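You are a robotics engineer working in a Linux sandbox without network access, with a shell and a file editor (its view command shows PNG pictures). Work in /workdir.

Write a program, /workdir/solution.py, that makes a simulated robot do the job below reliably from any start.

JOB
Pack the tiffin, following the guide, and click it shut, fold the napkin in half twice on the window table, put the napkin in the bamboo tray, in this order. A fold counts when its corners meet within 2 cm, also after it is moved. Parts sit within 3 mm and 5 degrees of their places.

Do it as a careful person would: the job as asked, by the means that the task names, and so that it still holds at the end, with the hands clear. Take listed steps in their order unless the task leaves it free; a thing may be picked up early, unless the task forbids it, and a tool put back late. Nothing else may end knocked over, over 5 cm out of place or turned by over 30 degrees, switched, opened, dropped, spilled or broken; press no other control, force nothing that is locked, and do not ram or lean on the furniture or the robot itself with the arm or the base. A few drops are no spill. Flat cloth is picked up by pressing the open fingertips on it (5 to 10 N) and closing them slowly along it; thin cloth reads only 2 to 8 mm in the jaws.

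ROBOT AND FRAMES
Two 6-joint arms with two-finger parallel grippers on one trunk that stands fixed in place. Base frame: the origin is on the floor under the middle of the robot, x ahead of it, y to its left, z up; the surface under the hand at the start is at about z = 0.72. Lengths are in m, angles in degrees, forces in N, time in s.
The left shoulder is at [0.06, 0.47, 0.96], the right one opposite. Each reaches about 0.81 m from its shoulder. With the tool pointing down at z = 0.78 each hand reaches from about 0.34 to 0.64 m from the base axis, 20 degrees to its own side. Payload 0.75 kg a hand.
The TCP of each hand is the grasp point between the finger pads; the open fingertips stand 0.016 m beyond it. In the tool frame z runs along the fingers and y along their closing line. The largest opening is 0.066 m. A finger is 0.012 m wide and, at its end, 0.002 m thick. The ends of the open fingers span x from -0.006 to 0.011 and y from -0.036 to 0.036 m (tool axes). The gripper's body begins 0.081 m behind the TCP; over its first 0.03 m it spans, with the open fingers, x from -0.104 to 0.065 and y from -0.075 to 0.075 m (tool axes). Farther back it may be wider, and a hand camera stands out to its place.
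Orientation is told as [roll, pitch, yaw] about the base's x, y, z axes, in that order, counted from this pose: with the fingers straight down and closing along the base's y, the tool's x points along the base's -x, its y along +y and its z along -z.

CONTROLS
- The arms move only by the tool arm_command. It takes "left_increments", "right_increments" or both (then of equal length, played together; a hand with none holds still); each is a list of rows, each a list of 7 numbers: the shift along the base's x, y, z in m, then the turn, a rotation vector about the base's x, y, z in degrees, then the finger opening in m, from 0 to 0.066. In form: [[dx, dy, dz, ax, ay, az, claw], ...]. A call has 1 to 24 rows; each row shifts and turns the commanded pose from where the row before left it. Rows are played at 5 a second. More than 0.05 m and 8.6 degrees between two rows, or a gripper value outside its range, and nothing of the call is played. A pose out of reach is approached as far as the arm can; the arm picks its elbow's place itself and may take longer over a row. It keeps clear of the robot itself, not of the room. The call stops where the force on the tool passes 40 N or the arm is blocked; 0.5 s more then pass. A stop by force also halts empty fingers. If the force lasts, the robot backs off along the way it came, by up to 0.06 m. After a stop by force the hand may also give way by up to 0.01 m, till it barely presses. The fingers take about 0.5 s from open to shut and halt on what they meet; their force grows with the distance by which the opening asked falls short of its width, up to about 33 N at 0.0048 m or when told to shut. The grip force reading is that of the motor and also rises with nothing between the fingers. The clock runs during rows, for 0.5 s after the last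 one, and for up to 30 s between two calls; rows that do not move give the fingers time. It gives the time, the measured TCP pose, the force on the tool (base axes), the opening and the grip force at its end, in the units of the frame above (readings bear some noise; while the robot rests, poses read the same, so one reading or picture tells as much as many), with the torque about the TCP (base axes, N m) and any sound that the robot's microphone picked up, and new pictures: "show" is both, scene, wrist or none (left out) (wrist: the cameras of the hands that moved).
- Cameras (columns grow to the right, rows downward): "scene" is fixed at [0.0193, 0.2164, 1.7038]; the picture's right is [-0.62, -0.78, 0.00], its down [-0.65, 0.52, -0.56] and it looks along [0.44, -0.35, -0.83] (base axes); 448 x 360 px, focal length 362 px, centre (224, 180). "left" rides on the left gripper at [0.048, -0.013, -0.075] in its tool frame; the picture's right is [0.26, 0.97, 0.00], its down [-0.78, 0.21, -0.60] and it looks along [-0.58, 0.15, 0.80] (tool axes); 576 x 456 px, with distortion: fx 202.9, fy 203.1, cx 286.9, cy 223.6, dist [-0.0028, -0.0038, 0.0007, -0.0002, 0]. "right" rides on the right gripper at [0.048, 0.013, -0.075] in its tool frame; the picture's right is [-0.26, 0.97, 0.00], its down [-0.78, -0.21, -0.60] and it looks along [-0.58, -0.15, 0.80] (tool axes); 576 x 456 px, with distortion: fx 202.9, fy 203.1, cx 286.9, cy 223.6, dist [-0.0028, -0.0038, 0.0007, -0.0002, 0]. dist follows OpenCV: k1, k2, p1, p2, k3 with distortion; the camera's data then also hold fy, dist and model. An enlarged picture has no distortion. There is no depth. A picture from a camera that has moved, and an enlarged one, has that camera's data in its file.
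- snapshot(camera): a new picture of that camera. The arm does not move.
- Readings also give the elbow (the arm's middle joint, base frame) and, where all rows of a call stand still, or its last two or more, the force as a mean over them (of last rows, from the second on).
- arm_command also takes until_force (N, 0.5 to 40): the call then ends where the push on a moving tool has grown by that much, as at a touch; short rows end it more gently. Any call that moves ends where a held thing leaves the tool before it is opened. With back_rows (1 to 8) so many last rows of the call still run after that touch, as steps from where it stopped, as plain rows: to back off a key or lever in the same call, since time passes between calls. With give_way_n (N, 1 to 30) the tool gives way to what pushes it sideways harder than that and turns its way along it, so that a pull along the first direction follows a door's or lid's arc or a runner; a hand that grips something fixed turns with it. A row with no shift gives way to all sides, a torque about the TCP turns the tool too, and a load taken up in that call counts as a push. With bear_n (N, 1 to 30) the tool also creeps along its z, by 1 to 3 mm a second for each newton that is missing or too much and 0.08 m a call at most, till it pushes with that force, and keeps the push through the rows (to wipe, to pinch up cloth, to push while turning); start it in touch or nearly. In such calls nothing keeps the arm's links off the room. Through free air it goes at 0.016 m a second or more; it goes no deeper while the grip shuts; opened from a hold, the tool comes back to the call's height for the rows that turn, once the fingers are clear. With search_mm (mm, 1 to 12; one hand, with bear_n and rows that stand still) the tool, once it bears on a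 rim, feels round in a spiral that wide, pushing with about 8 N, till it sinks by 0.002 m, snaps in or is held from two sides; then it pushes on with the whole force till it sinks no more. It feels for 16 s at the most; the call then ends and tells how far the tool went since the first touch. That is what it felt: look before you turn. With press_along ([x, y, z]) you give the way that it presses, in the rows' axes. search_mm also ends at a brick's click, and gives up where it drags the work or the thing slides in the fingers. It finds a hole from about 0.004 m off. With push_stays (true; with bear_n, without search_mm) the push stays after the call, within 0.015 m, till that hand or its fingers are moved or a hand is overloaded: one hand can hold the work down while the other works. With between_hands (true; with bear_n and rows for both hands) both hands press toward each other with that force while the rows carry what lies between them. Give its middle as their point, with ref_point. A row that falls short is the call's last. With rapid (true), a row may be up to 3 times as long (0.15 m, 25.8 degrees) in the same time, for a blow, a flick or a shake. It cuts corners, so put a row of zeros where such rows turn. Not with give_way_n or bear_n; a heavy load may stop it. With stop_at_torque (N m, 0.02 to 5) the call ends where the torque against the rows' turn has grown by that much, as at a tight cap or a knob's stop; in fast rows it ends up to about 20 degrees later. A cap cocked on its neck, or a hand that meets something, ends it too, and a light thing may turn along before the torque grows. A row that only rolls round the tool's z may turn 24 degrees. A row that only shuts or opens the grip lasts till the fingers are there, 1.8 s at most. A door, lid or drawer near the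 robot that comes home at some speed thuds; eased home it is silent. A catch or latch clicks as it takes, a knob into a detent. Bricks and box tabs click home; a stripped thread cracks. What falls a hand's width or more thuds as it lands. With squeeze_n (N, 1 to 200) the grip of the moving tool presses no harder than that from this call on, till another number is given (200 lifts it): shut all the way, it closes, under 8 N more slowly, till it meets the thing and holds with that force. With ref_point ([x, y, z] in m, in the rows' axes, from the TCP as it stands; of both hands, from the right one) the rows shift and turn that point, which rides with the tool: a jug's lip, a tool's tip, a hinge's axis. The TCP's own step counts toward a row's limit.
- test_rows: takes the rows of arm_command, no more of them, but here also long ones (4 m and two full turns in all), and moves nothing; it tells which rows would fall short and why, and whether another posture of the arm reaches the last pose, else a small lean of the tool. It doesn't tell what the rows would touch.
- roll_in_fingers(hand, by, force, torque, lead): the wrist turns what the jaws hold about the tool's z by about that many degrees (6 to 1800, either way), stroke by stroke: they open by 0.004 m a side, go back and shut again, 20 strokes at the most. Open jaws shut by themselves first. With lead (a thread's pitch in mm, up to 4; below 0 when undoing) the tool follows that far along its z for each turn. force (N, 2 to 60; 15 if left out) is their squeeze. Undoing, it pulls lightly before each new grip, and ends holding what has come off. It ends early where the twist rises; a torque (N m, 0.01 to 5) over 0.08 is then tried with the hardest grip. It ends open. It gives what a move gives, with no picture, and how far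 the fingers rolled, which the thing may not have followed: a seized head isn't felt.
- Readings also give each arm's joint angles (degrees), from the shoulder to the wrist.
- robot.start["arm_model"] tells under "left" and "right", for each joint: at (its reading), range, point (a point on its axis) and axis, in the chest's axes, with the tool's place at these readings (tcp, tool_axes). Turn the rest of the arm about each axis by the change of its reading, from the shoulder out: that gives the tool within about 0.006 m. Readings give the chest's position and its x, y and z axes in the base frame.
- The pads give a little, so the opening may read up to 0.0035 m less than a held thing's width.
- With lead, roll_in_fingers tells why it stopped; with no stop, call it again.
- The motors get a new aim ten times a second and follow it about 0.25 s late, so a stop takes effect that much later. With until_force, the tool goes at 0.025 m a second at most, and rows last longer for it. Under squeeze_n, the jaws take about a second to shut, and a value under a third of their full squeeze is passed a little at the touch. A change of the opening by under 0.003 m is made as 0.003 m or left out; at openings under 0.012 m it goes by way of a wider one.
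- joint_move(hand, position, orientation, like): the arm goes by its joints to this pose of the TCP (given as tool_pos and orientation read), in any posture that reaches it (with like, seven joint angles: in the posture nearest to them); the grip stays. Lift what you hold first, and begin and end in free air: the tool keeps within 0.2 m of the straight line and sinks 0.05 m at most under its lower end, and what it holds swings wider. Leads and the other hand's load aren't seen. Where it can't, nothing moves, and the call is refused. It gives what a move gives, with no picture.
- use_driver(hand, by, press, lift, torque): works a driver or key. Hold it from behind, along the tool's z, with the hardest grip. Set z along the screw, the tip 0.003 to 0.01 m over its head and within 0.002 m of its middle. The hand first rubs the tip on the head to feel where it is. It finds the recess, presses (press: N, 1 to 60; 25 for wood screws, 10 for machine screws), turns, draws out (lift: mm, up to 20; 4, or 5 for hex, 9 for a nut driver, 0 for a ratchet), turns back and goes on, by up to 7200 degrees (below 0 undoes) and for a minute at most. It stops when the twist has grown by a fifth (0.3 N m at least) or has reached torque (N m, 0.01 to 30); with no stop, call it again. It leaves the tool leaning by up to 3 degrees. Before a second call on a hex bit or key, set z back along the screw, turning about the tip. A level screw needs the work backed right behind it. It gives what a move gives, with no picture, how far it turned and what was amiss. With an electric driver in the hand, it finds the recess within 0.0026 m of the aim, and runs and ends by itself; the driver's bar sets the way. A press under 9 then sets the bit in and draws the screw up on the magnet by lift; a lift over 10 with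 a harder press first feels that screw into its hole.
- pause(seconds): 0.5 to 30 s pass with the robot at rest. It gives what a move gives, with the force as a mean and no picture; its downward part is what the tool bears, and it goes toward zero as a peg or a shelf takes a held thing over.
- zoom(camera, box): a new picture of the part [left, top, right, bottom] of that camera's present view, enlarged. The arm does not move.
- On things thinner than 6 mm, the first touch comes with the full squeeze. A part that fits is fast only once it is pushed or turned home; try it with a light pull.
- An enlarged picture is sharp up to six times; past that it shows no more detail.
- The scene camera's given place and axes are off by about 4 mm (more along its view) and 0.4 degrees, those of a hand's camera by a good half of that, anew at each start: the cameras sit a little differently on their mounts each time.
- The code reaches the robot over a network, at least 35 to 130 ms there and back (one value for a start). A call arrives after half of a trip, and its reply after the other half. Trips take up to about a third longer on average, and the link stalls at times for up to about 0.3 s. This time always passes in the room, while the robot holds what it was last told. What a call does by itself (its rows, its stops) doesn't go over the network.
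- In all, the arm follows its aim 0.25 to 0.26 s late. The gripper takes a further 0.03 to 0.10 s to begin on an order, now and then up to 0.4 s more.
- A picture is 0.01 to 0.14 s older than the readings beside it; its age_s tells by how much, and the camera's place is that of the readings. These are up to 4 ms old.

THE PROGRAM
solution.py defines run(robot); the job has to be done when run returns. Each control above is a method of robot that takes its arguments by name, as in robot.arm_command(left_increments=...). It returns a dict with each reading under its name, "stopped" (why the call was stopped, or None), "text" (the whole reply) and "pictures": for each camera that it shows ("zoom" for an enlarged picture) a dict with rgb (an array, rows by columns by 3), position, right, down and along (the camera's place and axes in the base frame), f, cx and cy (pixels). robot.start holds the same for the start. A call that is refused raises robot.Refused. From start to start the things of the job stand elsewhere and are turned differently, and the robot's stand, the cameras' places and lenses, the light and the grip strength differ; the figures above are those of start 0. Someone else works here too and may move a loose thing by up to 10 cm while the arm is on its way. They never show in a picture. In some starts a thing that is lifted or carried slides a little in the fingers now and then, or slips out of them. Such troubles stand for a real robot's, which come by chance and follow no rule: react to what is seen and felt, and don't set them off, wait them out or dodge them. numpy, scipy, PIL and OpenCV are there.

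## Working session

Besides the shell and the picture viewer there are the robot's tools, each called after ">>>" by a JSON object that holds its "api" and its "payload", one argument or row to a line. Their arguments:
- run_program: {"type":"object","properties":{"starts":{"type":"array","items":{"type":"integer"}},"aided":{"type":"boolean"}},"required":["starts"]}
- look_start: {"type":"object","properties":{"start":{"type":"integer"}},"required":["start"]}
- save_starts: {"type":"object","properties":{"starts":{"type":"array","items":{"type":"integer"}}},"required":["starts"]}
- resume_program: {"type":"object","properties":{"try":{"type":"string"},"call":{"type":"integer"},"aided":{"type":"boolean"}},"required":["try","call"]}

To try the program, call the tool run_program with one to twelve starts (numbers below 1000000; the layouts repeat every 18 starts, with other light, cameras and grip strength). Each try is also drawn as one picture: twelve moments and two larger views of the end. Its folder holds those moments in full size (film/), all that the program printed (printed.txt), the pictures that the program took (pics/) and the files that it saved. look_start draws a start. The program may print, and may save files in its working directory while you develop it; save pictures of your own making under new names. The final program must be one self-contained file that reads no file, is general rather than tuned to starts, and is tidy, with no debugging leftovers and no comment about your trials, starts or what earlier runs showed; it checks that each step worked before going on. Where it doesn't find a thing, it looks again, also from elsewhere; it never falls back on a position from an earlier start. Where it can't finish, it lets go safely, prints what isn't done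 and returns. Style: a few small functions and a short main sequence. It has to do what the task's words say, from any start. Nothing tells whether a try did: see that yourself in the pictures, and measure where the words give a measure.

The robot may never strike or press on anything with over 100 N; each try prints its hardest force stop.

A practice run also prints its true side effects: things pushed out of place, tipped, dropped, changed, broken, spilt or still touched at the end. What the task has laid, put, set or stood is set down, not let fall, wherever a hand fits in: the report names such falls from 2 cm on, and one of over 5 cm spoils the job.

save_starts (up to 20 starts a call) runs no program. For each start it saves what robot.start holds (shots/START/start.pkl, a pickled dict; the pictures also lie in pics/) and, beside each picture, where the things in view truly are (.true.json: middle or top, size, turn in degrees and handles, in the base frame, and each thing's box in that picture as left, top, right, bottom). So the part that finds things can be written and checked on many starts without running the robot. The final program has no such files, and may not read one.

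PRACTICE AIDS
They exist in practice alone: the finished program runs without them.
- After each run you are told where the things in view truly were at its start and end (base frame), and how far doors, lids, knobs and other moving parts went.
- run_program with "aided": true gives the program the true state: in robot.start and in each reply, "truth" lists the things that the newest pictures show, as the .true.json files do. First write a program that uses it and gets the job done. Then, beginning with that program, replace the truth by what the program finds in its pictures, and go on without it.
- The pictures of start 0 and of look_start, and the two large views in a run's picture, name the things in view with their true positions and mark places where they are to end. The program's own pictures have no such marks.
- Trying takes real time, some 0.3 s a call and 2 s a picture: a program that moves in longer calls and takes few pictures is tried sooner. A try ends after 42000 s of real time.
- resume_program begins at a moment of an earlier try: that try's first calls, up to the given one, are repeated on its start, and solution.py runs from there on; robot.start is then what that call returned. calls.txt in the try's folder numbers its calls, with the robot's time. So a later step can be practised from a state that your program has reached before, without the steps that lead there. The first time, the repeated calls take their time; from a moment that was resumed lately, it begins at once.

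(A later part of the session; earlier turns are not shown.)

```bash
cd /workdir; cat src/30_view.py src/40_calib.py src/50_things.py
```

```text
# ---------------------------------------------------------------- pictures

# One finger in tool axes, y counted outward from the jaw's face: its outline, and the
# three straight edges that the hand camera sees against the room.
FINGER_PARTS = ([(0.009, 0, 0.016), (-0.001, 0, 0.016), (0.009, 0.002, 0.016),
                 (-0.023, 0.004, -0.055), (0.019, 0.003, -0.036), (0.019, 0.021, -0.036)],
                [(0.026, 0.003, -0.041), (0.026, 0.028, -0.041), (-0.021, 0.004, -0.05), (0.026, 0.006, -0.06),
                 (0.026, 0.028, -0.06), (-0.018, 0.005, -0.078), (0.018, 0.028, -0.074)])
FINGER_EDGES = np.array([[(-0.0011, -0.0006, 0.0144), (-0.0209, 0.0045, -0.0447)],
                         [(0.0087, -0.0003, 0.0153), (-0.0005, -0.0007, 0.0144)],
                         [(0.0083, 0.0018, 0.0155), (0.0170, 0.0168, -0.0247)]])


def finger_points(points, side, width):
    return (np.asarray(points) + [0, width / 2, 0]) * [1, side, 1]


class View:
    """A picture without distortion, and the true place of its camera."""

    def __init__(self, picture, arm=None):
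        self.f, self.middle = picture["f"], np.array([picture["cx"], picture["cy"]]) - 0.5
        rgb = np.asarray(picture["rgb"], np.float32)
        if picture.get("dist") is not None:
            lens = [np.array([[self.f, 0, self.middle[0]], [0, fy, self.middle[1]], [0, 0, 1]])
                    for fy in (picture.get("fy", self.f), self.f)]
            rgb = cv2.undistort(rgb, lens[0], np.array(picture["dist"], float), None, lens[1])
        self.rgb = cv2.GaussianBlur(rgb, (0, 0), 0.7)
        self.pos = np.array(picture["position"], float)
        self.rot = Rotation.from_matrix(np.transpose([picture[k] for k in ("right", "down", "along")])).as_matrix()
        self.free = np.zeros(rgb.shape[:2], np.float32)
        self.free[3:-3, 3:-3] = 1
        self.layers = np.dstack([self.tints(), 0.5 * self.warmth(), 0.25 * np.log(self.light() + 20)])
        self.arm = arm
        if arm:
            self.q, self.width = arm.q, arm.width
            pos, rot, _ = arm.forward(self.q)
            self.seat = (self.pos - pos) @ rot, rot.T @ self.rot
            self.place(arm.offsets, arm.mount)
            for side in (-1, 1):
                for part in FINGER_PARTS:
                    self.hide(self.from_tool(finger_points(part, side, self.width)), self.f / 50)

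    def place(self, offsets, mount):
        self.tcp, self.tool, _ = self.arm.forward(self.q + offsets)
        self.pos = self.tcp + self.tool @ (self.seat[0] + mount[:3])
        self.rot = self.tool @ turn(mount[3:]) @ self.seat[1]

    def from_tool(self, points):
        return self.tcp + points @ self.tool.T

    def project(self, points):
        local = (points - self.pos) @ self.rot
        return self.f * local[..., :2] / np.maximum(local[..., 2:], 1e-3) + self.middle

    def ground(self, pixels, z):
        """Where the rays of these pixels meet the level z."""
        flat = (np.asarray(pixels) - self.middle) / self.f
        rays = np.concatenate([flat, np.ones_like(flat[..., :1])], -1) @ self.rot.T
        return self.pos + rays * (z - self.pos[2]) / np.minimum(rays[..., 2:], -1e-3)

    def hide(self, points, margin=0):
        """Mark what lies behind the hull of these points as not seen."""
        hull = cv2.convexHull(np.int32(np.clip(self.project(points), -3000, 3000)))
        cv2.fillConvexPoly(self.free, hull, 0)
        cv2.polylines(self.free, [hull], True, 0, 1 + int(2 * margin))

    def light(self):
        return self.rgb.mean(2)

    def warmth(self):
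        """From about -0.3 (the board) over 0 (steel) and 0.4 (wood) to 0.7 (a laddoo)."""
        return (self.rgb[..., 0] - self.rgb[..., 2]) / (self.rgb[..., 0] + self.rgb[..., 2] + 10)

    def tints(self):
        """Red against blue and green against both, in units of the light around."""
        red, green, blue = np.moveaxis(self.rgb, 2, 0)
        around = cv2.blur(self.light(), (31, 31)) + 30
        return np.dstack([(red - blue) / around, (2 * green - red - blue) / around])


def look(arm, at_points=None):
    """A new view from a hand's camera; enlarged round these points, if any are given."""
    if at_points is None:
        return View(arm.robot.snapshot(camera=arm.side)["pictures"][arm.side], arm)


def sample(image, pixels):
    """An image's values at pixels of any shape; zero outside it."""
    if image.ndim == 3:
        return np.stack([sample(image[..., k], pixels) for k in range(image.shape[2])], -1)
    return map_coordinates(image, [pixels[..., 1], pixels[..., 0]], order=1)


def normals(pixels, inside):
    """Unit normals of a convex outline in a picture, pointing away from a pixel inside."""
    along = np.gradient(pixels, axis=0)
    across = unit(along[:, ::-1] * [1, -1] + 1e-9)
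    return across * np.sign(((pixels - inside) * across).sum(1, keepdims=True))


def find_edges(image, pixels, outward, reach, least):
    """The steepest step within reach of each pixel along its normal, and whether it is clear.

    A grey image has to rise outward; in an image of several layers any change counts.
    """
    steps = np.arange(-reach - 1.5, reach + 1.6, 0.5)
    profile = sample(image, pixels[:, None] + outward[:, None] * steps[:, None])
    rise = profile[:, 4:] - profile[:, :-4]
    if rise.ndim == 3:
        rise = np.linalg.norm(rise, axis=2)
    best, rows = rise[:, 1:-1].argmax(1) + 1, np.arange(len(pixels))
    before, peak, after = rise[rows, best - 1], rise[rows, best], rise[rows, best + 1]
    shift = steps[best + 2] + 0.25 * (after - before) / np.maximum(2 * peak - before - after, 1e-6)
    clear = (peak > least) & (peak >= np.maximum(before, after))
    return pixels + outward * np.where(clear, shift, 0)[:, None], clear


def finger_marks(view, reach):
    """Points on the fingers' edges in tool axes, the pixels that show them, and their normals."""
    points, found, across, light = [], [], [], view.light()
    for side in (-1, 1):
        inside = view.project(view.from_tool(finger_points((0.002, 0.003, -0.005), side, view.width)))
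        for (a, b), count in zip(FINGER_EDGES, (10, 4, 10)):
            edge = finger_points(a + (b - a) * np.linspace(0.2, 0.8, count)[:, None], side, view.width)
            pixels = view.project(view.from_tool(edge))
            outward = normals(pixels, inside)
            pixels, clear = find_edges(np.sqrt(light), pixels, outward, reach, 1.0)
            points.append(edge[clear]), found.append(pixels[clear]), across.append(outward[clear])
    return np.vstack(points), np.vstack(found), np.vstack(across)


# ---------------------------------------------------------------- calibration

class Plan:
    """A grid on the table; pictures are laid on it as seen from above."""

    def __init__(self, centre, half, cell):
        half = np.broadcast_to(half, 2)
        self.cell = cell
        self.xy = np.stack(np.meshgrid(*[c + np.arange(-h, h, cell) for c, h in zip(centre, half)], indexing="ij"), -1)

    def lay(self, view, image, z):
        """An image on this grid at level z, and where the view really sees it."""
        pixels = np.float32(view.project(np.dstack([self.xy, np.full(self.xy.shape[:2], z)])))
        return [cv2.remap(np.float32(layer), pixels, None, cv2.INTER_LINEAR) for layer in (image, view.free)]

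    def stencil(self, half, yaw=0.0):
        """Coordinates along and across a heading, on a patch of this grid."""
        steps = np.arange(-int(half / self.cell), int(half / self.cell) + 1) * self.cell
        x, y = np.meshgrid(steps, steps, indexing="ij")
        return x * np.cos(yaw) + y * np.sin(yaw), y * np.cos(yaw) - x * np.sin(yaw)

    def best(self, score):
        index = np.unravel_index(score.argmax(), score.shape)
        return self.xy[index], float(score[index])


def mean_under(image, shape):
    return cv2.filter2D(np.float32(image), -1, np.float32(shape / np.abs(shape).sum()), borderType=cv2.BORDER_CONSTANT)


def find_board(view):
    """The board's x, y and turn, to a centimetre or so, or None."""
    plan, found = Plan((0.5, -0.3), (0.45, 0.8), 0.005), []
    warmth, seen = plan.lay(view, view.warmth(), BOARD_Z)
    blue = seen * (warmth < -0.12)
    for yaw in np.radians(np.arange(-30, 31, 2)):
        along, across = plan.stencil(0.4, yaw)
        beyond = np.maximum(np.abs(along) - BOARD_HALF[0], np.abs(across) - BOARD_HALF[1])
        score = mean_under(blue - 0.2 * seen * (warmth > 0.1), beyond < 0) - mean_under(blue, (beyond > 0) & (beyond < 0.04))
        xy, value = plan.best(score)
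        found.append((value, *xy, yaw))
    return np.array(max(found)[1:]) if max(found)[0] > 0.1 else None


def on_board(board, points):
    return points @ turn(board[2] * UP).T + at(board, 0)


def board_marks(view, board, reach):
    """Points on the board's outline in its own axes, the pixels that show them, and their normals."""
    points, found, across = [], [], []
    warmth, tint, inside = view.warmth(), view.tints()[..., 0], view.project(at(board, BOARD_Z))
    camera = (view.pos - at(board, 0)) @ turn(board[2] * UP)
    for axis, side in ((0, -1), (0, 1), (1, -1), (1, 1)):
        along = np.arange(0.01 - BOARD_HALF[1 - axis], BOARD_HALF[1 - axis], 0.008)
        edge = np.full((len(along), 3), TABLE_Z if side * camera[axis] > BOARD_HALF[axis] else BOARD_Z)
        edge[:, axis], edge[:, 1 - axis] = side * BOARD_HALF[axis], along
        pixels = view.project(on_board(board, edge))
        outward = normals(pixels, inside)
        pixels, clear = find_edges(np.clip(warmth, -0.15, 0.15) if reach > 8 else tint, pixels, outward, reach, 0.1)
        for step in (-5, -3, 3, 5):
            beside = pixels + step * outward
            clear &= (np.sign(step) * sample(warmth, beside) > 0.04) & (sample(view.free, beside) > 0.5)
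        points.append(edge[clear]), found.append(pixels[clear]), across.append(outward[clear])
    return np.vstack(points), np.vstack(found), np.vstack(across)


def calibrate(arm, views, board, board_spread):
    """Fit the arm's joint offsets, its camera's mount and the board's place to the edges in these views."""
    spread = np.r_[np.radians([1.5, 1.5, 1.5, 3, 3, 3]), [0.002] * 3, [0.002] * 3, board_spread]
    first = np.r_[np.zeros(12), board]
    readings = [arm.forward(view.q)[0] for view in views]

    def misfit(x, marks):
        errors = [(x - first) / spread]
        for view, reading, (rim, fingers) in zip(views, readings, marks):
            view.place(x[:6], x[6:12])
            errors.append((view.tcp - reading) / 0.006)
            for points, (_, pixels, outward) in ((on_board(x[12:], rim[0]), rim), (view.from_tool(fingers[0]), fingers)):
                miss = ((view.project(points) - pixels) * outward).sum(1)
                errors.append(miss / (1 + (miss / softness) ** 2) ** 0.25)
        return np.concatenate(errors)

    x = np.r_[arm.offsets, arm.mount, board]
    for reach in (30, 20, 12, 6, 3, 3):
        softness = reach / 8
        marks = [(board_marks(view, x[12:], reach), finger_marks(view, min(reach, 12))) for view in views]
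        x = least_squares(misfit, x, x_scale=spread, args=(marks,), max_nfev=12).x
    errors = misfit(x, marks)
    arm.offsets, arm.mount = x[:6], x[6:12]
    return x[12:], sum(len(rim[0]) for rim, _ in marks), float(np.median(np.abs(errors)))


# ---------------------------------------------------------------- things

def ring(radius, z=0.0, count=72):
    angles = np.linspace(0, 2 * np.pi, count, endpoint=False)
    return np.c_[radius * np.cos(angles), radius * np.sin(angles), np.full(count, z)]


TIN_RADIUS, LADDOO_RADIUS = 0.056, 0.0185
# Per kind: the points whose hull is its outline, and how high their origin lies over its foot.
SHAPES = {
    "yellow tin": (ring(TIN_RADIUS), 0.046),
    "red tin": (ring(TIN_RADIUS), 0.046),
    "green tin": (ring(TIN_RADIUS), 0.052),
    "lid": (ring(TIN_RADIUS), 0.009),
    "roti": (np.vstack([ring(0.012, end, 36)[:, [2, 0, 1]] * [1, 1, 0.85] for end in (-0.033, 0.033)]), 0.010),
    "laddoo": (np.vstack([ring(LADDOO_RADIUS * np.cos(a), LADDOO_RADIUS * np.sin(a), 40)
                          for a in np.linspace(-1.1, 1.5, 20)]), 0.0168),
}
RESTING = np.array([0.02, 0.02, 0.0007, 0.002, 0.002, 0.5])      # how far a first guess may be off
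IN_HAND = np.array([0.01, 0.01, 0.01, 0.2, 0.2, 0.2])


class Thing:
    def __init__(self, kind, pos, rot=np.eye(3)):
        self.kind, self.pos, self.rot = kind, np.array(pos, float), rot
        self.body, self.height = SHAPES[kind]
        self.support = 0.0

    def points(self):
        return self.pos + self.body @ self.rot.T

    def outline(self, view, count=60):
        """Points spread evenly along its outline in a view: in its own axes, as pixels, their normals."""
        pixels = view.project(self.points())
        hull = cv2.convexHull(np.float32(pixels), returnPoints=False)[:, 0]
        hull = np.r_[hull, hull[0]]
        length = np.r_[0, np.cumsum(np.linalg.norm(np.diff(pixels[hull], axis=0), axis=1))]
        marks = (np.arange(count) + 0.5) / count * length[-1]
        own = np.transpose([np.interp(marks, length, axis) for axis in self.body[hull].T])
        pixels = view.project(self.pos + own @ self.rot.T)
        return own, pixels, normals(pixels, view.project(self.pos))

    def marks(self, view, reach):
        """Its outline's points with a clear edge in reach; and how many are in sight at all."""
        own, pixels, outward = self.outline(view)
        seen = sample(view.free, pixels) > 0.5
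        found, clear = find_edges(view.layers, pixels, outward, reach, 0.12)
        clear &= seen & (sample(view.free, found) > 0.5)
        return own[clear], found[clear], outward[clear], seen.sum()

    def fit(self, views, spread=RESTING, reach=0.006):
        """Move it onto the edges in these views; support tells what share of its outline they bear out."""
        pos, rot, x = self.pos, self.rot, np.zeros(6)

        def misses(x):
            self.pos, self.rot = pos + x[:3], turn(x[3:]) @ rot
            return np.concatenate([((view.project(self.pos + own @ self.rot.T) - found) * outward).sum(1)
                                   for view, (own, found, outward, _) in zip(views, marks)])

        def misfit(x):
            miss = misses(x)
            return np.r_[miss / np.sqrt(1 + (miss / softness) ** 2), 0.7 * x / spread]

        scales = [view.f / np.linalg.norm(view.pos - pos) for view in views]
        for share in (1, 0.6, 0.3, 0.15, 0.15):
            marks = [self.marks(view, max(2.5, share * reach * scale)) for view, scale in zip(views, scales)]
            softness = max(0.8, share * reach * np.mean(scales) / 2)
            x = least_squares(misfit, x, x_scale=spread, max_nfev=8).x
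        self.miss = misses(x)
        self.support = (np.abs(self.miss) < 1.0).sum() / max(25, sum(mark[3] for mark in marks))
        return self
```

```bash
cd /workdir; cat t_common.py t1.py t2.py build.sh mont.py dev.py; nproc; free -g
```

```text
import pickle, os
np.set_printoptions(suppress=True,precision=2,linewidth=200)
NAME={'laddoo sweet':'laddoo','roti roll':'roti','red tiffin tin':'red tin','green tiffin tin':'green tin','yellow rice tin':'yellow tin','tiffin lid':'lid'}
D=np.radians
class Dev:
    def __init__(s,robot,state=None):
        s.robot=robot; s.T=[]; s.log=[]
        if state:
            st=pickle.load(open(state,'rb')); now=robot.start; robot.start=dict(now,arm_model=st['model']); s.T=st['T']; s.board=st['board']
        s.R,s.L=Arm(robot,'right'),Arm(robot,'left'); s.note(robot.start)
        if state: s.R.offsets,s.R.mount=st['R']; s.L.offsets,s.L.mount=st['L']; s.R.opening=st.get('opening',OPEN)
    def note(s,r):
        new=r.get('truth',[]); s.T=[o for o in s.T if o['name'] not in [n['name'] for n in new]]+new
    def look(s,arm=None,tag=''):
        arm=arm or s.R; r=s.robot.snapshot(camera=arm.side); s.note(r); s.log.append(dict(tag=tag,side=arm.side,q=arm.q.copy(),width=arm.width,pic=r['pictures'][arm.side],truth=r.get('truth'))); return View(r['pictures'][arm.side],arm)
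    def scene(s,P=None,half=0.1):
        if P is None: r=s.robot.snapshot(camera='scene')
        else:
            v=View(s.robot.start['pictures']['scene']) if not hasattr(s,'sv') else s.sv; u=v.project(np.array(P)); h=half*v.f/np.linalg.norm(v.pos-P)
            r=s.robot.zoom(camera='scene',box=[max(0,u[0]-h*1.25),max(0,u[1]-h),min(448,u[0]+h*1.25),min(360,u[1]+h)])
        s.note(r); return r
    def true(s,name): return [o for o in s.T if NAME.get(o['name'],o['name'])==name]
    def show(s,name): print('   truth',name,[(o['centre'],o.get('yaw'),o.get('tilt')) for o in s.true(name)])
    def thing(s,o):
        tb=s.true('blue board')[0]; k=NAME[o['name']]
        p=on_board(s.board,(at(o['centre'],0)-at(tb['centre'],0))@turn(D(tb['yaw']+90)*UP)); p[2]=o['foot_top_z'][0]+SHAPES[k][1]
        return Thing(k,p,turn(D(o['yaw']+90)*UP))
    def calib(s):
        R=s.R; b=find_board(View(s.robot.start['pictures']['scene'])); V=[]
        for dx,dy,z,yaw,lean,w in [(0.02,0.17,0.98,0,-15,.066),(0.02,-0.12,0.98,0,-15,.04),(-0.03,-0.12,0.92,-70,0,.066),(-0.03,-0.02,0.92,-100,0,.04),(-0.05,0.05,0.92,80,0,.066),(0.02,0.2,0.9,20,0,.04)]:
            R.opening=w; R.move(at(b[:2]+[dx,dy],z),hand_pose(D(yaw),D(lean),D(yaw))); V.append(s.look(tag='survey'))
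        s.board,n,e=calibrate(R,V,b,[.02,.02,.05]); print('calib',np.degrees(R.offsets),R.mount*1e3,n,e)
    def st(s,tag='',arm=None):
        A=arm or s.R; r=A.reply; print(tag,'pos',(A.pos*1e3).round(1),'tilt',np.degrees(A.rot[:2,2]).round(1),'F',A.force,'w',A.width,'gf',r[A.side+'_grip_force'],r['stopped'],[l for l in r['text'].split('\n') if not l.startswith(('left','right','chest','t:'))])
    def save(s):
        pickle.dump(dict(model=s.robot.start['arm_model'],T=s.T,board=s.board if hasattr(s,'board') else None,R=(s.R.offsets,s.R.mount),L=(s.L.offsets,s.L.mount),log=s.log,opening=s.R.opening),open('state.pkl','wb'))
def run(robot):
    d=Dev(robot); R=d.R
    try:
        d.calib(); rot=hand_pose(0)
        def see(kind):
            t=d.thing(d.true(kind)[0]); R.move(at(t.pos,0.87),rot); t.fit([d.look(tag=kind)],reach=.008); print(kind,t.pos*1e3,t.support); return t
        R.opening=OPEN; y=see('yellow tin'); t=see('red tin')
        g=t.pos+[0.0,-0.055,-0.008]; R.opening=0.024
        R.move(g+[0,0,0.04],rot,within=.002); R.move(g,rot,step=.015,within=.001); d.st('at rim'); d.look()
        R.grip(0.0); d.st('shut'); v=d.look(); d.show('red tin')
        h=Thing('red tin',t.pos).fit([v],IN_HAND); print(h.pos*1e3,np.degrees(h.rot[:2,2]),h.support)
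        loc=(h.pos-R.pos)@R.rot, R.rot.T@h.rot
        R.move(g+[0,0,0.07],rot,step=.015); d.st('lifted'); v=d.look(tag='held'); d.show('red tin')
        h=Thing('red tin',R.pos+R.rot@loc[0],R.rot@loc[1]).fit([v],IN_HAND,.012); print(h.pos*1e3,np.degrees(h.rot[:2,2]),h.support,(h.pos-R.pos)@R.rot*1e3)
        loc=(h.pos-R.pos)@R.rot, R.rot.T@h.rot
        d.scene(h.pos)
        rot2=turn(np.cross(h.rot[:,2],UP))@R.rot
        goal=y.pos+[0,0,0.046]-rot2@loc[0]
        R.move(goal+[0,0,0.015],rot2,within=.001); d.st('over'); v=d.look(tag='held'); d.show('red tin')
        h=Thing('red tin',R.pos+R.rot@loc[0],R.rot@loc[1]).fit([v],IN_HAND); print(h.pos*1e3,np.degrees(h.rot[:2,2]),h.support,(h.pos-R.pos)@R.rot*1e3)
        d.scene(y.pos+[0,0,.02])
        for dz in (0.005,0,-0.003,-0.006,-0.009,-0.012):
            R.move(goal+[0,0,dz],rot2,step=.005); d.st(f'dz {dz}'); d.look(); d.show('red tin')
        R.grip(0.02,rows=4); d.st('open'); d.look(); d.show('red tin')
        R.move(goal+[0,0,0.06],rot2,step=.015); d.st('up')
        R.move(at(y.pos,0.92),rot); v=d.look(); d.show('red tin'); d.show('yellow tin')
        h=Thing('red tin',y.pos+[0,0,0.043]).fit([v],IN_HAND); print(h.pos*1e3,np.degrees(h.rot[:2,2]),h.support)
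        d.scene(y.pos+[0,0,.02])
    finally: d.save()
def run(robot):
    d=Dev(robot,'/workdir/data/s9.pkl'); R=d.R
    try:
        rot=hand_pose(0); T=Thing('red tin',[.5338,-.4665,.816]); R.opening=0.0
        R.move(at(T.pos,0.80)+[.004,0,0],rot,within=.002); d.st('in')
        for i in range(6):
            R.move(R.pos-[0,0,.003],rot); d.st('dn')
        R.send([[0]*7]*10,bear_n=30); d.st('press'); d.look(); d.show('red tin'); d.show('yellow tin')
        R.move(at(T.pos,0.88),rot); d.st('up'); 
        for k,off in enumerate((0,0.027,-0.027)):
            o=min([o for o in d.true('roti') if o['centre'][2]<.75],key=lambda o:-o['centre'][0]); t=d.thing(o); yaw=wrap(bearing(t.rot[:,0]),np.pi); r2=hand_pose(yaw); R.opening=0.036
            R.move(at(t.pos,0.87),r2); t.fit([d.look(tag='roti')],reach=.008); print(t.pos*1e3,t.support); r2=hand_pose(yaw+wrap(bearing(t.rot[:,0])-yaw,np.pi))
            g=t.pos+[0,0,TIP-0.005]-r2[:,0]*0.004
            R.move(g+[0,0,.02],r2,within=.002); R.move(g,r2,step=.01,within=.001); d.st('at'); d.look()
            R.grip(0.0,squeeze_n=8); d.st('shut'); d.look(); d.show('roti')
            R.move(at(g,0.87),r2); d.st('lift')
            r3=hand_pose(0,D(10)*np.sign(off),np.pi/2)
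            goal=T.pos+[0,off,-0.046+0.003+0.010]; g=goal-r3[:,2]*(TIP-0.005)-r3[:,0]*0.004
            R.move(at(g,0.87),r3,within=.002); d.look(tag='held')
            R.move(g+[0,0,.008],r3,step=.015,within=.001); d.st('low'); d.look(tag='held'); d.show('roti')
            R.move(g,r3,within=.001); d.st('down'); d.look(tag='held'); d.show('roti')
            R.grip(R.width+0.006,rows=2); d.st('open'); d.look(); d.show('roti')
            R.move(at(g,0.89),r3,step=.015); d.look(); d.show('roti')
        R.opening=OPEN; R.move(at(T.pos,0.88),rot); d.look(tag='packed')
    finally: d.save()
#!/bin/bash
# usage: build.sh [tail]   (default: src/90_main.py)
cd /workdir; cat src/[1-8]*.py > lib.py; cat lib.py ${1:-src/90_main.py} > solution.py; python3 -m py_compile solution.py
import sys,glob
from PIL import Image, ImageDraw
def mont(fs,out='v/a.png',cols=3,w=448):
    ims=[Image.open(f).convert('RGB') if isinstance(f,str) else Image.fromarray(f) for f in fs]
    h=max(int(im.size[1]*w/im.size[0]) for im in ims)
    cols=min(cols,len(ims))
    W=Image.new('RGB',(w*cols,h*((len(ims)+cols-1)//cols)))
    for i,im in enumerate(ims):
        im=im.resize((w,int(im.size[1]*w/im.size[0])),Image.LANCZOS)
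        if isinstance(fs[i],str): ImageDraw.Draw(im).text((3,3),fs[i].split('/')[-1],fill=(255,255,0))
        W.paste(im,((i%cols)*w,(i//cols)*h))
    W.save(out)
if __name__=='__main__':
    cols=int(sys.argv[1]); w=int(sys.argv[2])
    mont(sys.argv[3:],cols=cols,w=w)
import numpy as np, cv2, pickle, json, glob
from scipy.spatial.transform import Rotation as Rot
from scipy.optimize import least_squares
from PIL import Image
from mont import mont
def loadpic(f):
    p=json.load(open(f[:-4]+'.json')); p={k:(np.array(v) if isinstance(v,list) else v) for k,v in p.items()}
    p['rgb']=np.array(Image.open(f).convert('RGB')); return p
def camRt(p):
    R=np.array([p['right'],p['down'],p['along']]).T
    u,_,vt=np.linalg.svd(R); return u@vt,np.array(p['position'])
def proj(p,X,Rt=None):
    R,t=Rt or camRt(p)
    c=(np.asarray(X)-t)@R; x=c[...,0]/c[...,2]; y=c[...,1]/c[...,2]
    if 'dist' in p:
        k1,k2,p1,p2,k3=p['dist']; r2=x*x+y*y; k=1+k1*r2+k2*r2*r2
        x,y=x*k+2*p1*x*y+p2*(r2+2*x*x),y*k+p1*(r2+2*y*y)+2*p2*x*y
    return np.stack([p['f']*x+p['cx'],p.get('fy',p['f'])*y+p['cy']],-1),c[...,2]
def circ(c,r,n=72):
    a=np.linspace(0,2*np.pi,n,endpoint=False); return np.array(c)+r*np.c_[np.cos(a),np.sin(a),0*a]
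def model(truth,t):
    L=[]
    for o in truth:
        n=o['name']
        if 'tin' in n.split(): L.append(circ([*o['centre'][:2],o['foot_top_z'][1]],0.056))
        if n=='tiffin lid': L.append(circ([*o['centre'][:2],o['foot_top_z'][1]],0.01)); L.append(circ([*o['centre'][:2],o['foot_top_z'][0]+.008],0.056))
        if n=='laddoo sweet':
            c=np.array(o['centre']); d=c-t; d/=np.linalg.norm(d); u=np.cross(d,[0,1,0]); u/=np.linalg.norm(u); v=np.cross(d,u)
            a=np.linspace(0,2*np.pi,24,endpoint=False); L.append(c+0.018*(np.outer(np.cos(a),u)+np.outer(np.sin(a),v)))
        if n in('blue board','bamboo tray','roti roll'):
            y=np.radians(o['yaw']); R=np.array([[np.cos(y),-np.sin(y)],[np.sin(y),np.cos(y)]])
            q=np.array([[1,1],[1,-1],[-1,-1],[-1,1],[1,1]])*np.array(o['size'][:2])/2@R.T+o['centre'][:2]
            q=np.vstack([np.linspace(q[i],q[i+1],30 if n!='roti roll' else 3,endpoint=False) for i in range(4)])
            L.append(np.c_[q,np.full(len(q),o['foot_top_z'][1] if n!='roti roll' else o['centre'][2])])
    return L
def overlay(p,L,Rt=None,col=(0,255,0),im=None):
    im=p['rgb'].copy() if im is None else im
    for X in L:
        uv,z=proj(p,X,Rt)
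        for i in range(len(X)):
            j=(i+1)%len(X)
            if z[i]>0.02 and z[j]>0.02 and abs(uv[[i,j]]-250).max()<500: cv2.line(im,tuple(np.int32(uv[i]*16)),tuple(np.int32(uv[j]*16)),col,1,cv2.LINE_AA,4)
    return im
2
               total        used        free      shared  buff/cache   available
Mem:               3           0           3           0           0           3
Swap:              0           0           0
```

```bash
cd /workdir; ls runs/010_start3 runs/010_start3/film; ls runs/010_start3/pics | tail -30; cat runs/010_start3/calls.txt | cut -c1-220 | sed -n 55,70p; cat shots/0/pics/000_scene.true.json | head -c 5000
```

```text
runs/010_start3:
calls.txt
film
film.png
pics
printed.txt
solution.py
state.pkl

runs/010_start3/film:
00_0s.png
01_16s.png
02_29s.png
03_45s.png
04_57s.png
05_68s.png
06_80s.png
07_94s.png
08_105s.png
09_126s.png
10_143s.png
11_156s.png
126_right.json
126_right.png
132_right.json
132_right.png
141_right.json
141_right.png
150_right.json
150_right.png
152_right.json
152_right.png
154_right.json
154_right.png
157_right.json
157_right.png
161_right.json
161_right.png
163_right.json
163_right.png
172_right.json
172_right.png
181_right.json
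181_right.png
190_right.json
190_right.png
192_right.json
192_right.png
194_right.json
194_right.png
196_right.json
196_right.png
55 51.3 s snapshot
56 51.4 s zoom
57 53.0 s arm_command
58 53.7 s arm_command
59 54.6 s arm_command
60 55.3 s arm_command
61 56.1 s arm_command
62 56.8 s arm_command
63 57.6 s arm_command
64 58.4 s arm_command
65 59.1 s arm_command
66 61.7 s arm_command
67 61.7 s snapshot
68 63.1 s arm_command
69 65.6 s arm_command
70 65.6 s snapshot
{"time_s": 0.0, "things": [{"name": "yellow rice tin", "centre": [0.53, -0.465, 0.752], "size": [0.112, 0.112, 0.046], "yaw": -90.0, "tilt": 0, "foot_top_z": [0.729, 0.775], "box": [270, 119, 304, 151]}, {"name": "roti roll", "centre": [0.294, -0.465, 0.739], "size": [0.023, 0.066, 0.02], "yaw": 0.0, "tilt": 0, "foot_top_z": [0.729, 0.749], "box": [327, 174, 347, 191]}, {"name": "roti roll", "centre": [0.437, -0.562, 0.739], "size": [0.023, 0.066, 0.02], "yaw": -176.0, "tilt": 0, "foot_top_z": [0.729, 0.749], "box": [316, 133, 334, 148]}, {"name": "roti roll", "centre": [0.414, -0.465, 0.739], "size": [0.023, 0.066, 0.02], "yaw": 0.0, "tilt": 0, "foot_top_z": [0.729, 0.749], "box": [300, 151, 320, 167]}, {"name": "laddoo sweet", "centre": [0.496, -0.31, 0.747], "size": [0.037, 0.037, 0.035], "yaw": 172.0, "tilt": 0, "foot_top_z": [0.729, 0.764], "box": [253, 160, 265, 171]}, {"name": "laddoo sweet", "centre": [0.563, -0.206, 0.747], "size": [0.037, 0.037, 0.035], "yaw": -82.0, "tilt": 0, "foot_top_z": [0.729, 0.764], "box": [217, 163, 227, 170]}, {"name": "laddoo sweet", "centre": [0.587, -0.339, 0.747], "size": [0.037, 0.037, 0.035], "yaw": 156.0, "tilt": 0, "foot_top_z": [0.729, 0.764], "box": [242, 139, 253, 150]}, {"name": "red tiffin tin", "centre": [0.335, -0.602, 0.752], "size": [0.112, 0.112, 0.046], "yaw":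 -90.0, "tilt": 0, "foot_top_z": [0.729, 0.775], "box": [339, 134, 377, 167]}, {"name": "green tiffin tin", "centre": [0.42, -0.728, 0.755], "size": [0.112, 0.112, 0.052], "yaw": -90.0, "tilt": 0, "foot_top_z": [0.729, 0.781], "box": [350, 107, 381, 134]}, {"name": "tiffin lid", "centre": [0.52, -0.615, 0.744], "size": [0.112, 0.112, 0.031], "yaw": -90.0, "tilt": 0, "foot_top_z": [0.729, 0.76], "box": [302, 109, 332, 132]}, {"name": "napkin", "centre": [0.421, 0.065, 0.72], "corners": [[0.502, -0.097, 0.721], [0.582, 0.15, 0.722], [0.334, 0.235, 0.721], [0.253, -0.012, 0.721]], "top_z": 0.722, "own_corners": [[0.334, 0.235, 0.721], [0.253, -0.012, 0.721], [0.502, -0.097, 0.721], [0.582, 0.15, 0.722]], "lies_open": 1.0, "box": [123, 204, 235, 316]}, {"name": "window table", "top": [0.605, -0.45, 0.72], "size": [1.49, 0.78], "yaw": -90.0}, {"name": "tray", "top": [0.367, -0.292, 0.733], "size": [0.182, 0.182], "yaw": -90.0}, {"name": "blue board", "centre": [0.435, -0.49, 0.724], "size": [0.6, 0.33, 0.009], "yaw": -90.0, "tilt": 0, "foot_top_z": [0.72, 0.729], "box": [211, 89, 405, 240]}, {"name": "bamboo tray", "centre": [0.367, -0.292, 0.739], "size": [0.19, 0.19, 0.02], "yaw": -90.0, "tilt": 0, "foot_top_z": [0.729, 0.749], "box": [259, 161, 325, 235]}]}
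```

View /workdir/start0/pics/000_scene.png

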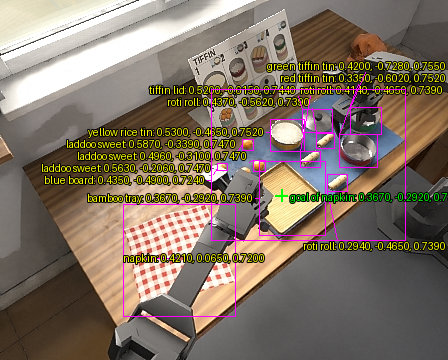

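```bash
cd /workdir
cat > t3.py <<'E'
def corners(d):
    return np.array(d.true('napkin')[0]['own_corners'])
def nap(d,tag=''):
    o=d.true('napkin')[0]; print('   nap',tag,(np.array(o['own_corners'])*1e3).round().astype(int).tolist(),{k:v for k,v in o.items() if k not in('name','own_corners','corners','box')})
def run(robot):
    d=Dev(robot); L=d.L
    try:
        c=corners(d); nap(d); mid=c.mean(0)
        mids=[(c[i]+c[(i+1)%4])/2 for i in range(4)]; i=int(np.argmax([m[1] for m in mids])); a,b=mids[i],mids[(i+2)%4]
        u=unit(at(b-a,0)); yaw=wrap(bearing(u)+np.pi/2,np.pi); rot=hand_pose(yaw); L.opening=0.036
        g=at(a+u*0.024,TABLE_Z+TIP)
        L.move(g+[0,0,.06],rot); L.move(g+[0,0,.008],rot,step=.015,within=.002); d.st('over',L); d.look(L)
        L.send([[0]*6+[L.opening]]*6,bear_n=7); d.st('press',L); d.look(L)
        L.grip(0.0,rows=10,bear_n=7); d.st('shut',L); d.look(L); d.scene(mid,.2); nap(d)
        L.move(g+[0,0,.04]+u*.01,rot,step=.01); d.st('lift',L); d.look(L); d.scene(mid,.2); nap(d)
        e=at(b-u*0.006,TABLE_Z+TIP)
        for k,h in ((.25,.085),(.5,.10),(.75,.075),(1,.015)):
            L.move(g+(e-g)*k+[0,0,h],hand_pose(yaw,D(12)*k,bearing(u)),step=.015); d.st('arc',L); d.look(L); d.scene(mid,.2); nap(d)
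        L.grip(0.03,rows=4); d.st('open',L); d.look(L); nap(d)
        L.move(e+[0,0.05,.15],rot); d.look(L); d.scene(mid,.2); nap(d)
    finally: d.save()
E
cat t_common.py t3.py > t.py; ./build.sh t.py
```

```text
(no output)
```

>>> {"api": "run_program", "payload": {
  "starts": [0],
  "aided": true
}}

```text
start 0: the program ran to its end; ended at 28 s after 29 calls; force stops 0; side effects: none; picture: runs/011_start0/film.png
truly, at the start (base frame, m): yellow rice tin middle [0.53, -0.465, 0.752], turned -90.0 degrees; roti roll middle [0.294, -0.465, 0.739], turned 0.0 degrees; roti roll middle [0.437, -0.562, 0.739], turned -176.0 degrees; roti roll middle [0.414, -0.465, 0.739], turned 0.0 degrees; laddoo sweet middle [0.496, -0.31, 0.747], turned 172.0 degrees; laddoo sweet middle [0.563, -0.206, 0.747], turned -82.0 degrees; laddoo sweet middle [0.587, -0.339, 0.747], turned 156.0 degrees; red tiffin tin middle [0.335, -0.602, 0.752], turned -90.0 degrees; green tiffin tin middle [0.42, -0.728, 0.755], turned -90.0 degrees; tiffin lid middle [0.52, -0.615, 0.744], turned -90.0 degrees; napkin middle [0.421, 0.065, 0.72], its own corners [[0.334, 0.235, 0.721], [0.253, -0.012, 0.721], [0.502, -0.097, 0.721], [0.582, 0.15, 0.722]], 100% lying open; window table top [0.605, -0.45, 0.72], turned -90.0 degrees; tray top [0.367, -0.292, 0.733], turned -90.0 degrees; blue board middle [0.435, -0.49, 0.724], turned -90.0 degrees; bamboo tray middle [0.367, -0.292, 0.739], turned -90.0 degrees
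truly, at the end (base frame, m): yellow rice tin middle [0.53, -0.465, 0.752], turned -90.0 degrees; roti roll middle [0.294, -0.465, 0.739], turned 0.0 degrees; roti roll middle [0.437, -0.562, 0.739], turned -176.0 degrees; roti roll middle [0.414, -0.465, 0.739], turned 0.0 degrees; laddoo sweet middle [0.501, -0.255, 0.747], turned -90.0 degrees; laddoo sweet middle [0.496, -0.31, 0.747], turned 172.0 degrees; laddoo sweet middle [0.563, -0.206, 0.747], turned -82.0 degrees; laddoo sweet middle [0.587, -0.339, 0.747], turned 156.0 degrees; red tiffin tin middle [0.335, -0.602, 0.752], turned -90.0 degrees; green tiffin tin middle [0.42, -0.728, 0.755], turned -90.0 degrees; tiffin lid middle [0.52, -0.615, 0.744], turned -90.0 degrees; napkin middle [0.396, -0.006, 0.724], its own corners [[0.378, 0.048, 0.734], [0.256, 0.001, 0.721], [0.505, -0.085, 0.721], [0.423, 0.032, 0.729]], 41% lying open; window table top [0.605, -0.45, 0.72], turned -90.0 degrees; tray top [0.367, -0.292, 0.733], turned -90.0 degrees; blue board middle [0.435, -0.49, 0.724], turned -90.0 degrees; bamboo tray middle [0.367, -0.292, 0.739], turned -90.0 degrees
   nap  [[334, 235, 721], [253, -12, 721], [502, -97, 721], [582, 150, 722]] {'centre': [0.421, 0.065, 0.72], 'top_z': 0.722, 'lies_open': 1.0}
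over pos [451.4 170.1 743.7] tilt [0.2 0. ] F [-8.2  6.1  2.7] w 0.036 gf 0.1 None []
press pos [453.1 168.9 738.3] tilt [ 0.4 -0.1] F [-8.8  5.  11.8] w 0.0356 gf 0.1 None []
shut pos [454.7 165.1 738. ] tilt [ 1.1 -0.7] F [-2.7  1.5 10.2] w 0.0018 gf 32.8 None []
   nap  [[357, 247, 721], [258, 5, 721], [503, -88, 721], [584, 159, 722]] {'centre': [0.427, 0.075, 0.721], 'top_z': 0.733, 'lies_open': 0.99}
lift pos [445.  165.  764.7] tilt [-0.7  0.8] F [ 3.6 -1.9 -6.6] w 0.0018 gf 33.1 None []
   nap  [[355, 246, 721], [257, 4, 721], [507, -80, 721], [568, 171, 721]] {'centre': [0.424, 0.079, 0.725], 'top_z': 0.76, 'lies_open': 0.96}
arc pos [431.5 117.3 817. ] tilt [-1.5 -2.2] F [ 0.5 -1.  -6.6] w 0.0018 gf 32.5 None []
   nap  [[412, 164, 721], [257, 4, 721], [507, -80, 721], [498, 154, 721]] {'centre': [0.42, 0.066, 0.739], 'top_z': 0.812, 'lies_open': 0.77}
arc pos [414.3  60.7 838.1] tilt [-1.8 -5.4] F [-9.9 10.3  0.5] w 0.0018 gf 32.8 None []
   nap  [[421, 82, 739], [257, 4, 721], [507, -80, 721], [430, 81, 724]] {'centre': [0.413, 0.044, 0.747], 'top_z': 0.832, 'lies_open': 0.56}
arc pos [398.3   4.8 812.5] tilt [-2.7 -8.6] F [-10.1  12.3   1.3] w 0.0018 gf 33.1 None []
   nap  [[399, 70, 722], [257, 4, 721], [507, -80, 721], [434, 67, 728]] {'centre': [0.404, 0.018, 0.738], 'top_z': 0.806, 'lies_open': 0.44}
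arc pos [379.4 -47.6 751. ] tilt [ -3.4 -11.2] F [-2.9  3.7  3.1] w 0.0018 gf 32.9 None []
   nap  [[379, 47, 735], [256, 1, 721], [505, -85, 721], [423, 31, 731]] {'centre': [0.396, -0.006, 0.724], 'top_z': 0.748, 'lies_open': 0.4}
open pos [378.8 -48.8 750.8] tilt [ -3.7 -11.5] F [-10.7  15.6   3. ] w 0.0299 gf 0.2 None []
   nap  [[378, 48, 734], [256, 1, 721], [505, -85, 721], [423, 32, 729]] {'centre': [0.396, -0.005, 0.724], 'top_z': 0.749, 'lies_open': 0.4}
   nap  [[378, 48, 734], [256, 1, 721], [505, -85, 721], [423, 32, 729]] {'centre': [0.396, -0.006, 0.724], 'top_z': 0.749, 'lies_open': 0.41}
```

```bash
cd /workdir; ls runs/011_start0/pics/*.png; python3 mont.py 4 440 runs/011_start0/pics/*zoom*.png
```

```text
runs/011_start0/pics/000_left.png
runs/011_start0/pics/000_right.png
runs/011_start0/pics/000_scene.png
runs/011_start0/pics/005_left.png
runs/011_start0/pics/007_left.png
runs/011_start0/pics/010_left.png
runs/011_start0/pics/011_zoom.png
runs/011_start0/pics/013_left.png
runs/011_start0/pics/014_zoom.png
runs/011_start0/pics/016_left.png
runs/011_start0/pics/017_zoom.png
runs/011_start0/pics/020_left.png
runs/011_start0/pics/021_zoom.png
runs/011_start0/pics/023_left.png
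runs/011_start0/pics/024_zoom.png
runs/011_start0/pics/026_left.png
runs/011_start0/pics/027_zoom.png
runs/011_start0/pics/030_left.png
runs/011_start0/pics/032_left.png
runs/011_start0/pics/033_zoom.png
```

View /workdir/v/a.png

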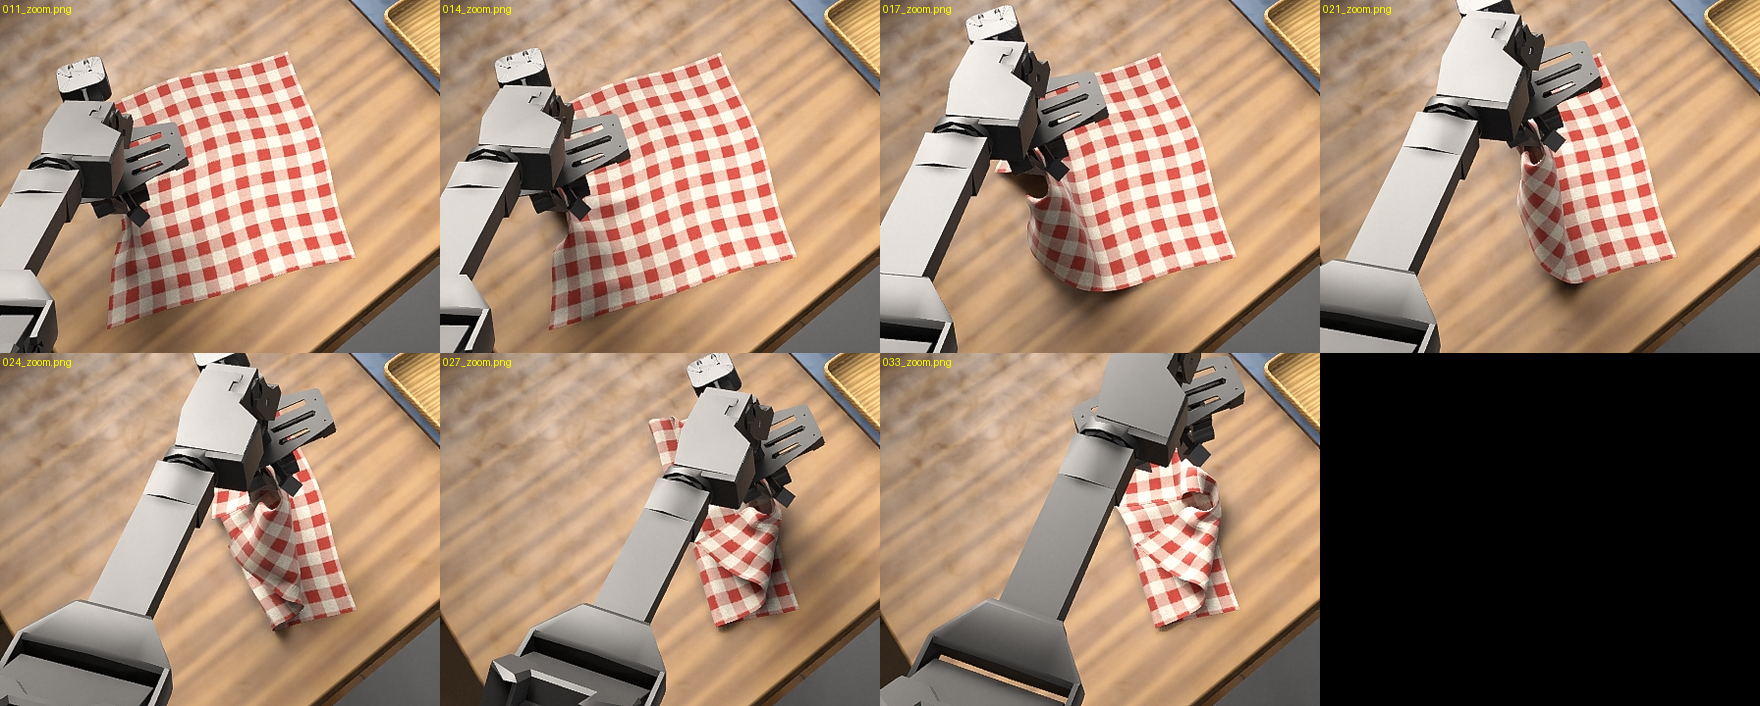

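```bash
cd /workdir; python3 mont.py 4 440 runs/011_start0/pics/0{05,07,10,13,16,26,30,32}_left.png; python3 - <<'E'
import json,numpy as np,glob
for s in range(18):
    for f in glob.glob(f'shots/{s}/pics/*.true.json'):
        T={o['name']:o for o in json.load(open(f))['things']}
        if 'scene' in f:
            n=T.get('napkin'); t=T.get('bamboo tray'); b=T.get('blue board'); w=T.get('window table')
            c=np.array(n['own_corners']); e=c[1]-c[0]
            print(s,n['centre'][:2],round((np.degrees(np.arctan2(e[1],e[0]))+45)%90-45),'tray',t and (t['centre'][:2],t['yaw']),'board',b and (b['centre'][:2],b['yaw']),'table',w and (w['top'],w['yaw']), n['top_z'])
E
```

```text
0 [0.421, 0.065] -18 tray ([0.367, -0.292], -90.0) board ([0.435, -0.49], -90.0) table ([0.605, -0.45, 0.72], -90.0) 0.722
1 [0.452, 0.172] -9 tray ([0.415, -0.239], -90.0) board ([0.483, -0.437], -90.0) table None 0.722
2 [0.445, 0.134] 17 tray ([0.417, -0.241], -91.0) board ([0.479, -0.441], -91.0) table None 0.722
3 [0.433, 0.092] -5 tray ([0.367, -0.265], -88.0) board ([0.435, -0.49], -90.0) table ([0.605, -0.45, 0.72], -90.0) 0.722
4 [0.361, 0.124] 5 tray ([0.364, -0.257], -90.0) board ([0.433, -0.455], -90.0) table ([0.605, -0.45, 0.72], -90.0) 0.722
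5 [0.371, 0.098] -7 tray ([0.367, -0.292], -90.0) board ([0.435, -0.49], -90.0) table ([0.605, -0.45, 0.72], -90.0) 0.722
6 [0.429, 0.079] -10 tray ([0.367, -0.292], -90.0) board ([0.435, -0.49], -90.0) table ([0.605, -0.45, 0.72], -90.0) 0.722
7 [0.403, 0.103] -14 tray ([0.363, -0.289], -90.0) board ([0.43, -0.488], -90.0) table ([0.605, -0.45, 0.72], -90.0) 0.722
8 [0.398, 0.098] 1 tray ([0.314, -0.304], -88.0) board ([0.435, -0.49], -90.0) table ([0.605, -0.45, 0.72], -90.0) 0.722
9 [0.445, 0.154] -15 tray ([0.419, -0.235], -90.0) board ([0.486, -0.433], -90.0) table None 0.722
10 [0.437, 0.136] 3 tray ([0.367, -0.284], -88.0) board ([0.44, -0.48], -88.0) table ([0.605, -0.45, 0.72], -90.0) 0.722
11 [0.433, 0.131] -4 tray ([0.373, -0.269], -93.0) board ([0.429, -0.471], -93.0) table ([0.605, -0.45, 0.72], -90.0) 0.722
12 [0.392, 0.161] -2 tray ([0.367, -0.292], -90.0) board ([0.435, -0.49], -90.0) table None 0.722
13 [0.478, 0.127] 2 tray ([0.367, -0.292], -90.0) board ([0.435, -0.49], -90.0) table ([0.605, -0.45, 0.72], -90.0) 0.722
14 [0.516, 0.141] 11 tray ([0.417, -0.242], -90.0) board ([0.485, -0.44], -90.0) table None 0.722
15 [0.506, 0.154] -3 tray ([0.41, -0.215], 88.0) board ([0.485, -0.44], -90.0) table None 0.722
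16 [0.43, 0.123] -7 tray ([0.37, -0.272], -90.0) board ([0.437, -0.47], -90.0) table None 0.722
17 [0.355, 0.082] -3 tray ([0.367, -0.292], -90.0) board ([0.435, -0.49], -90.0) table None 0.722
```

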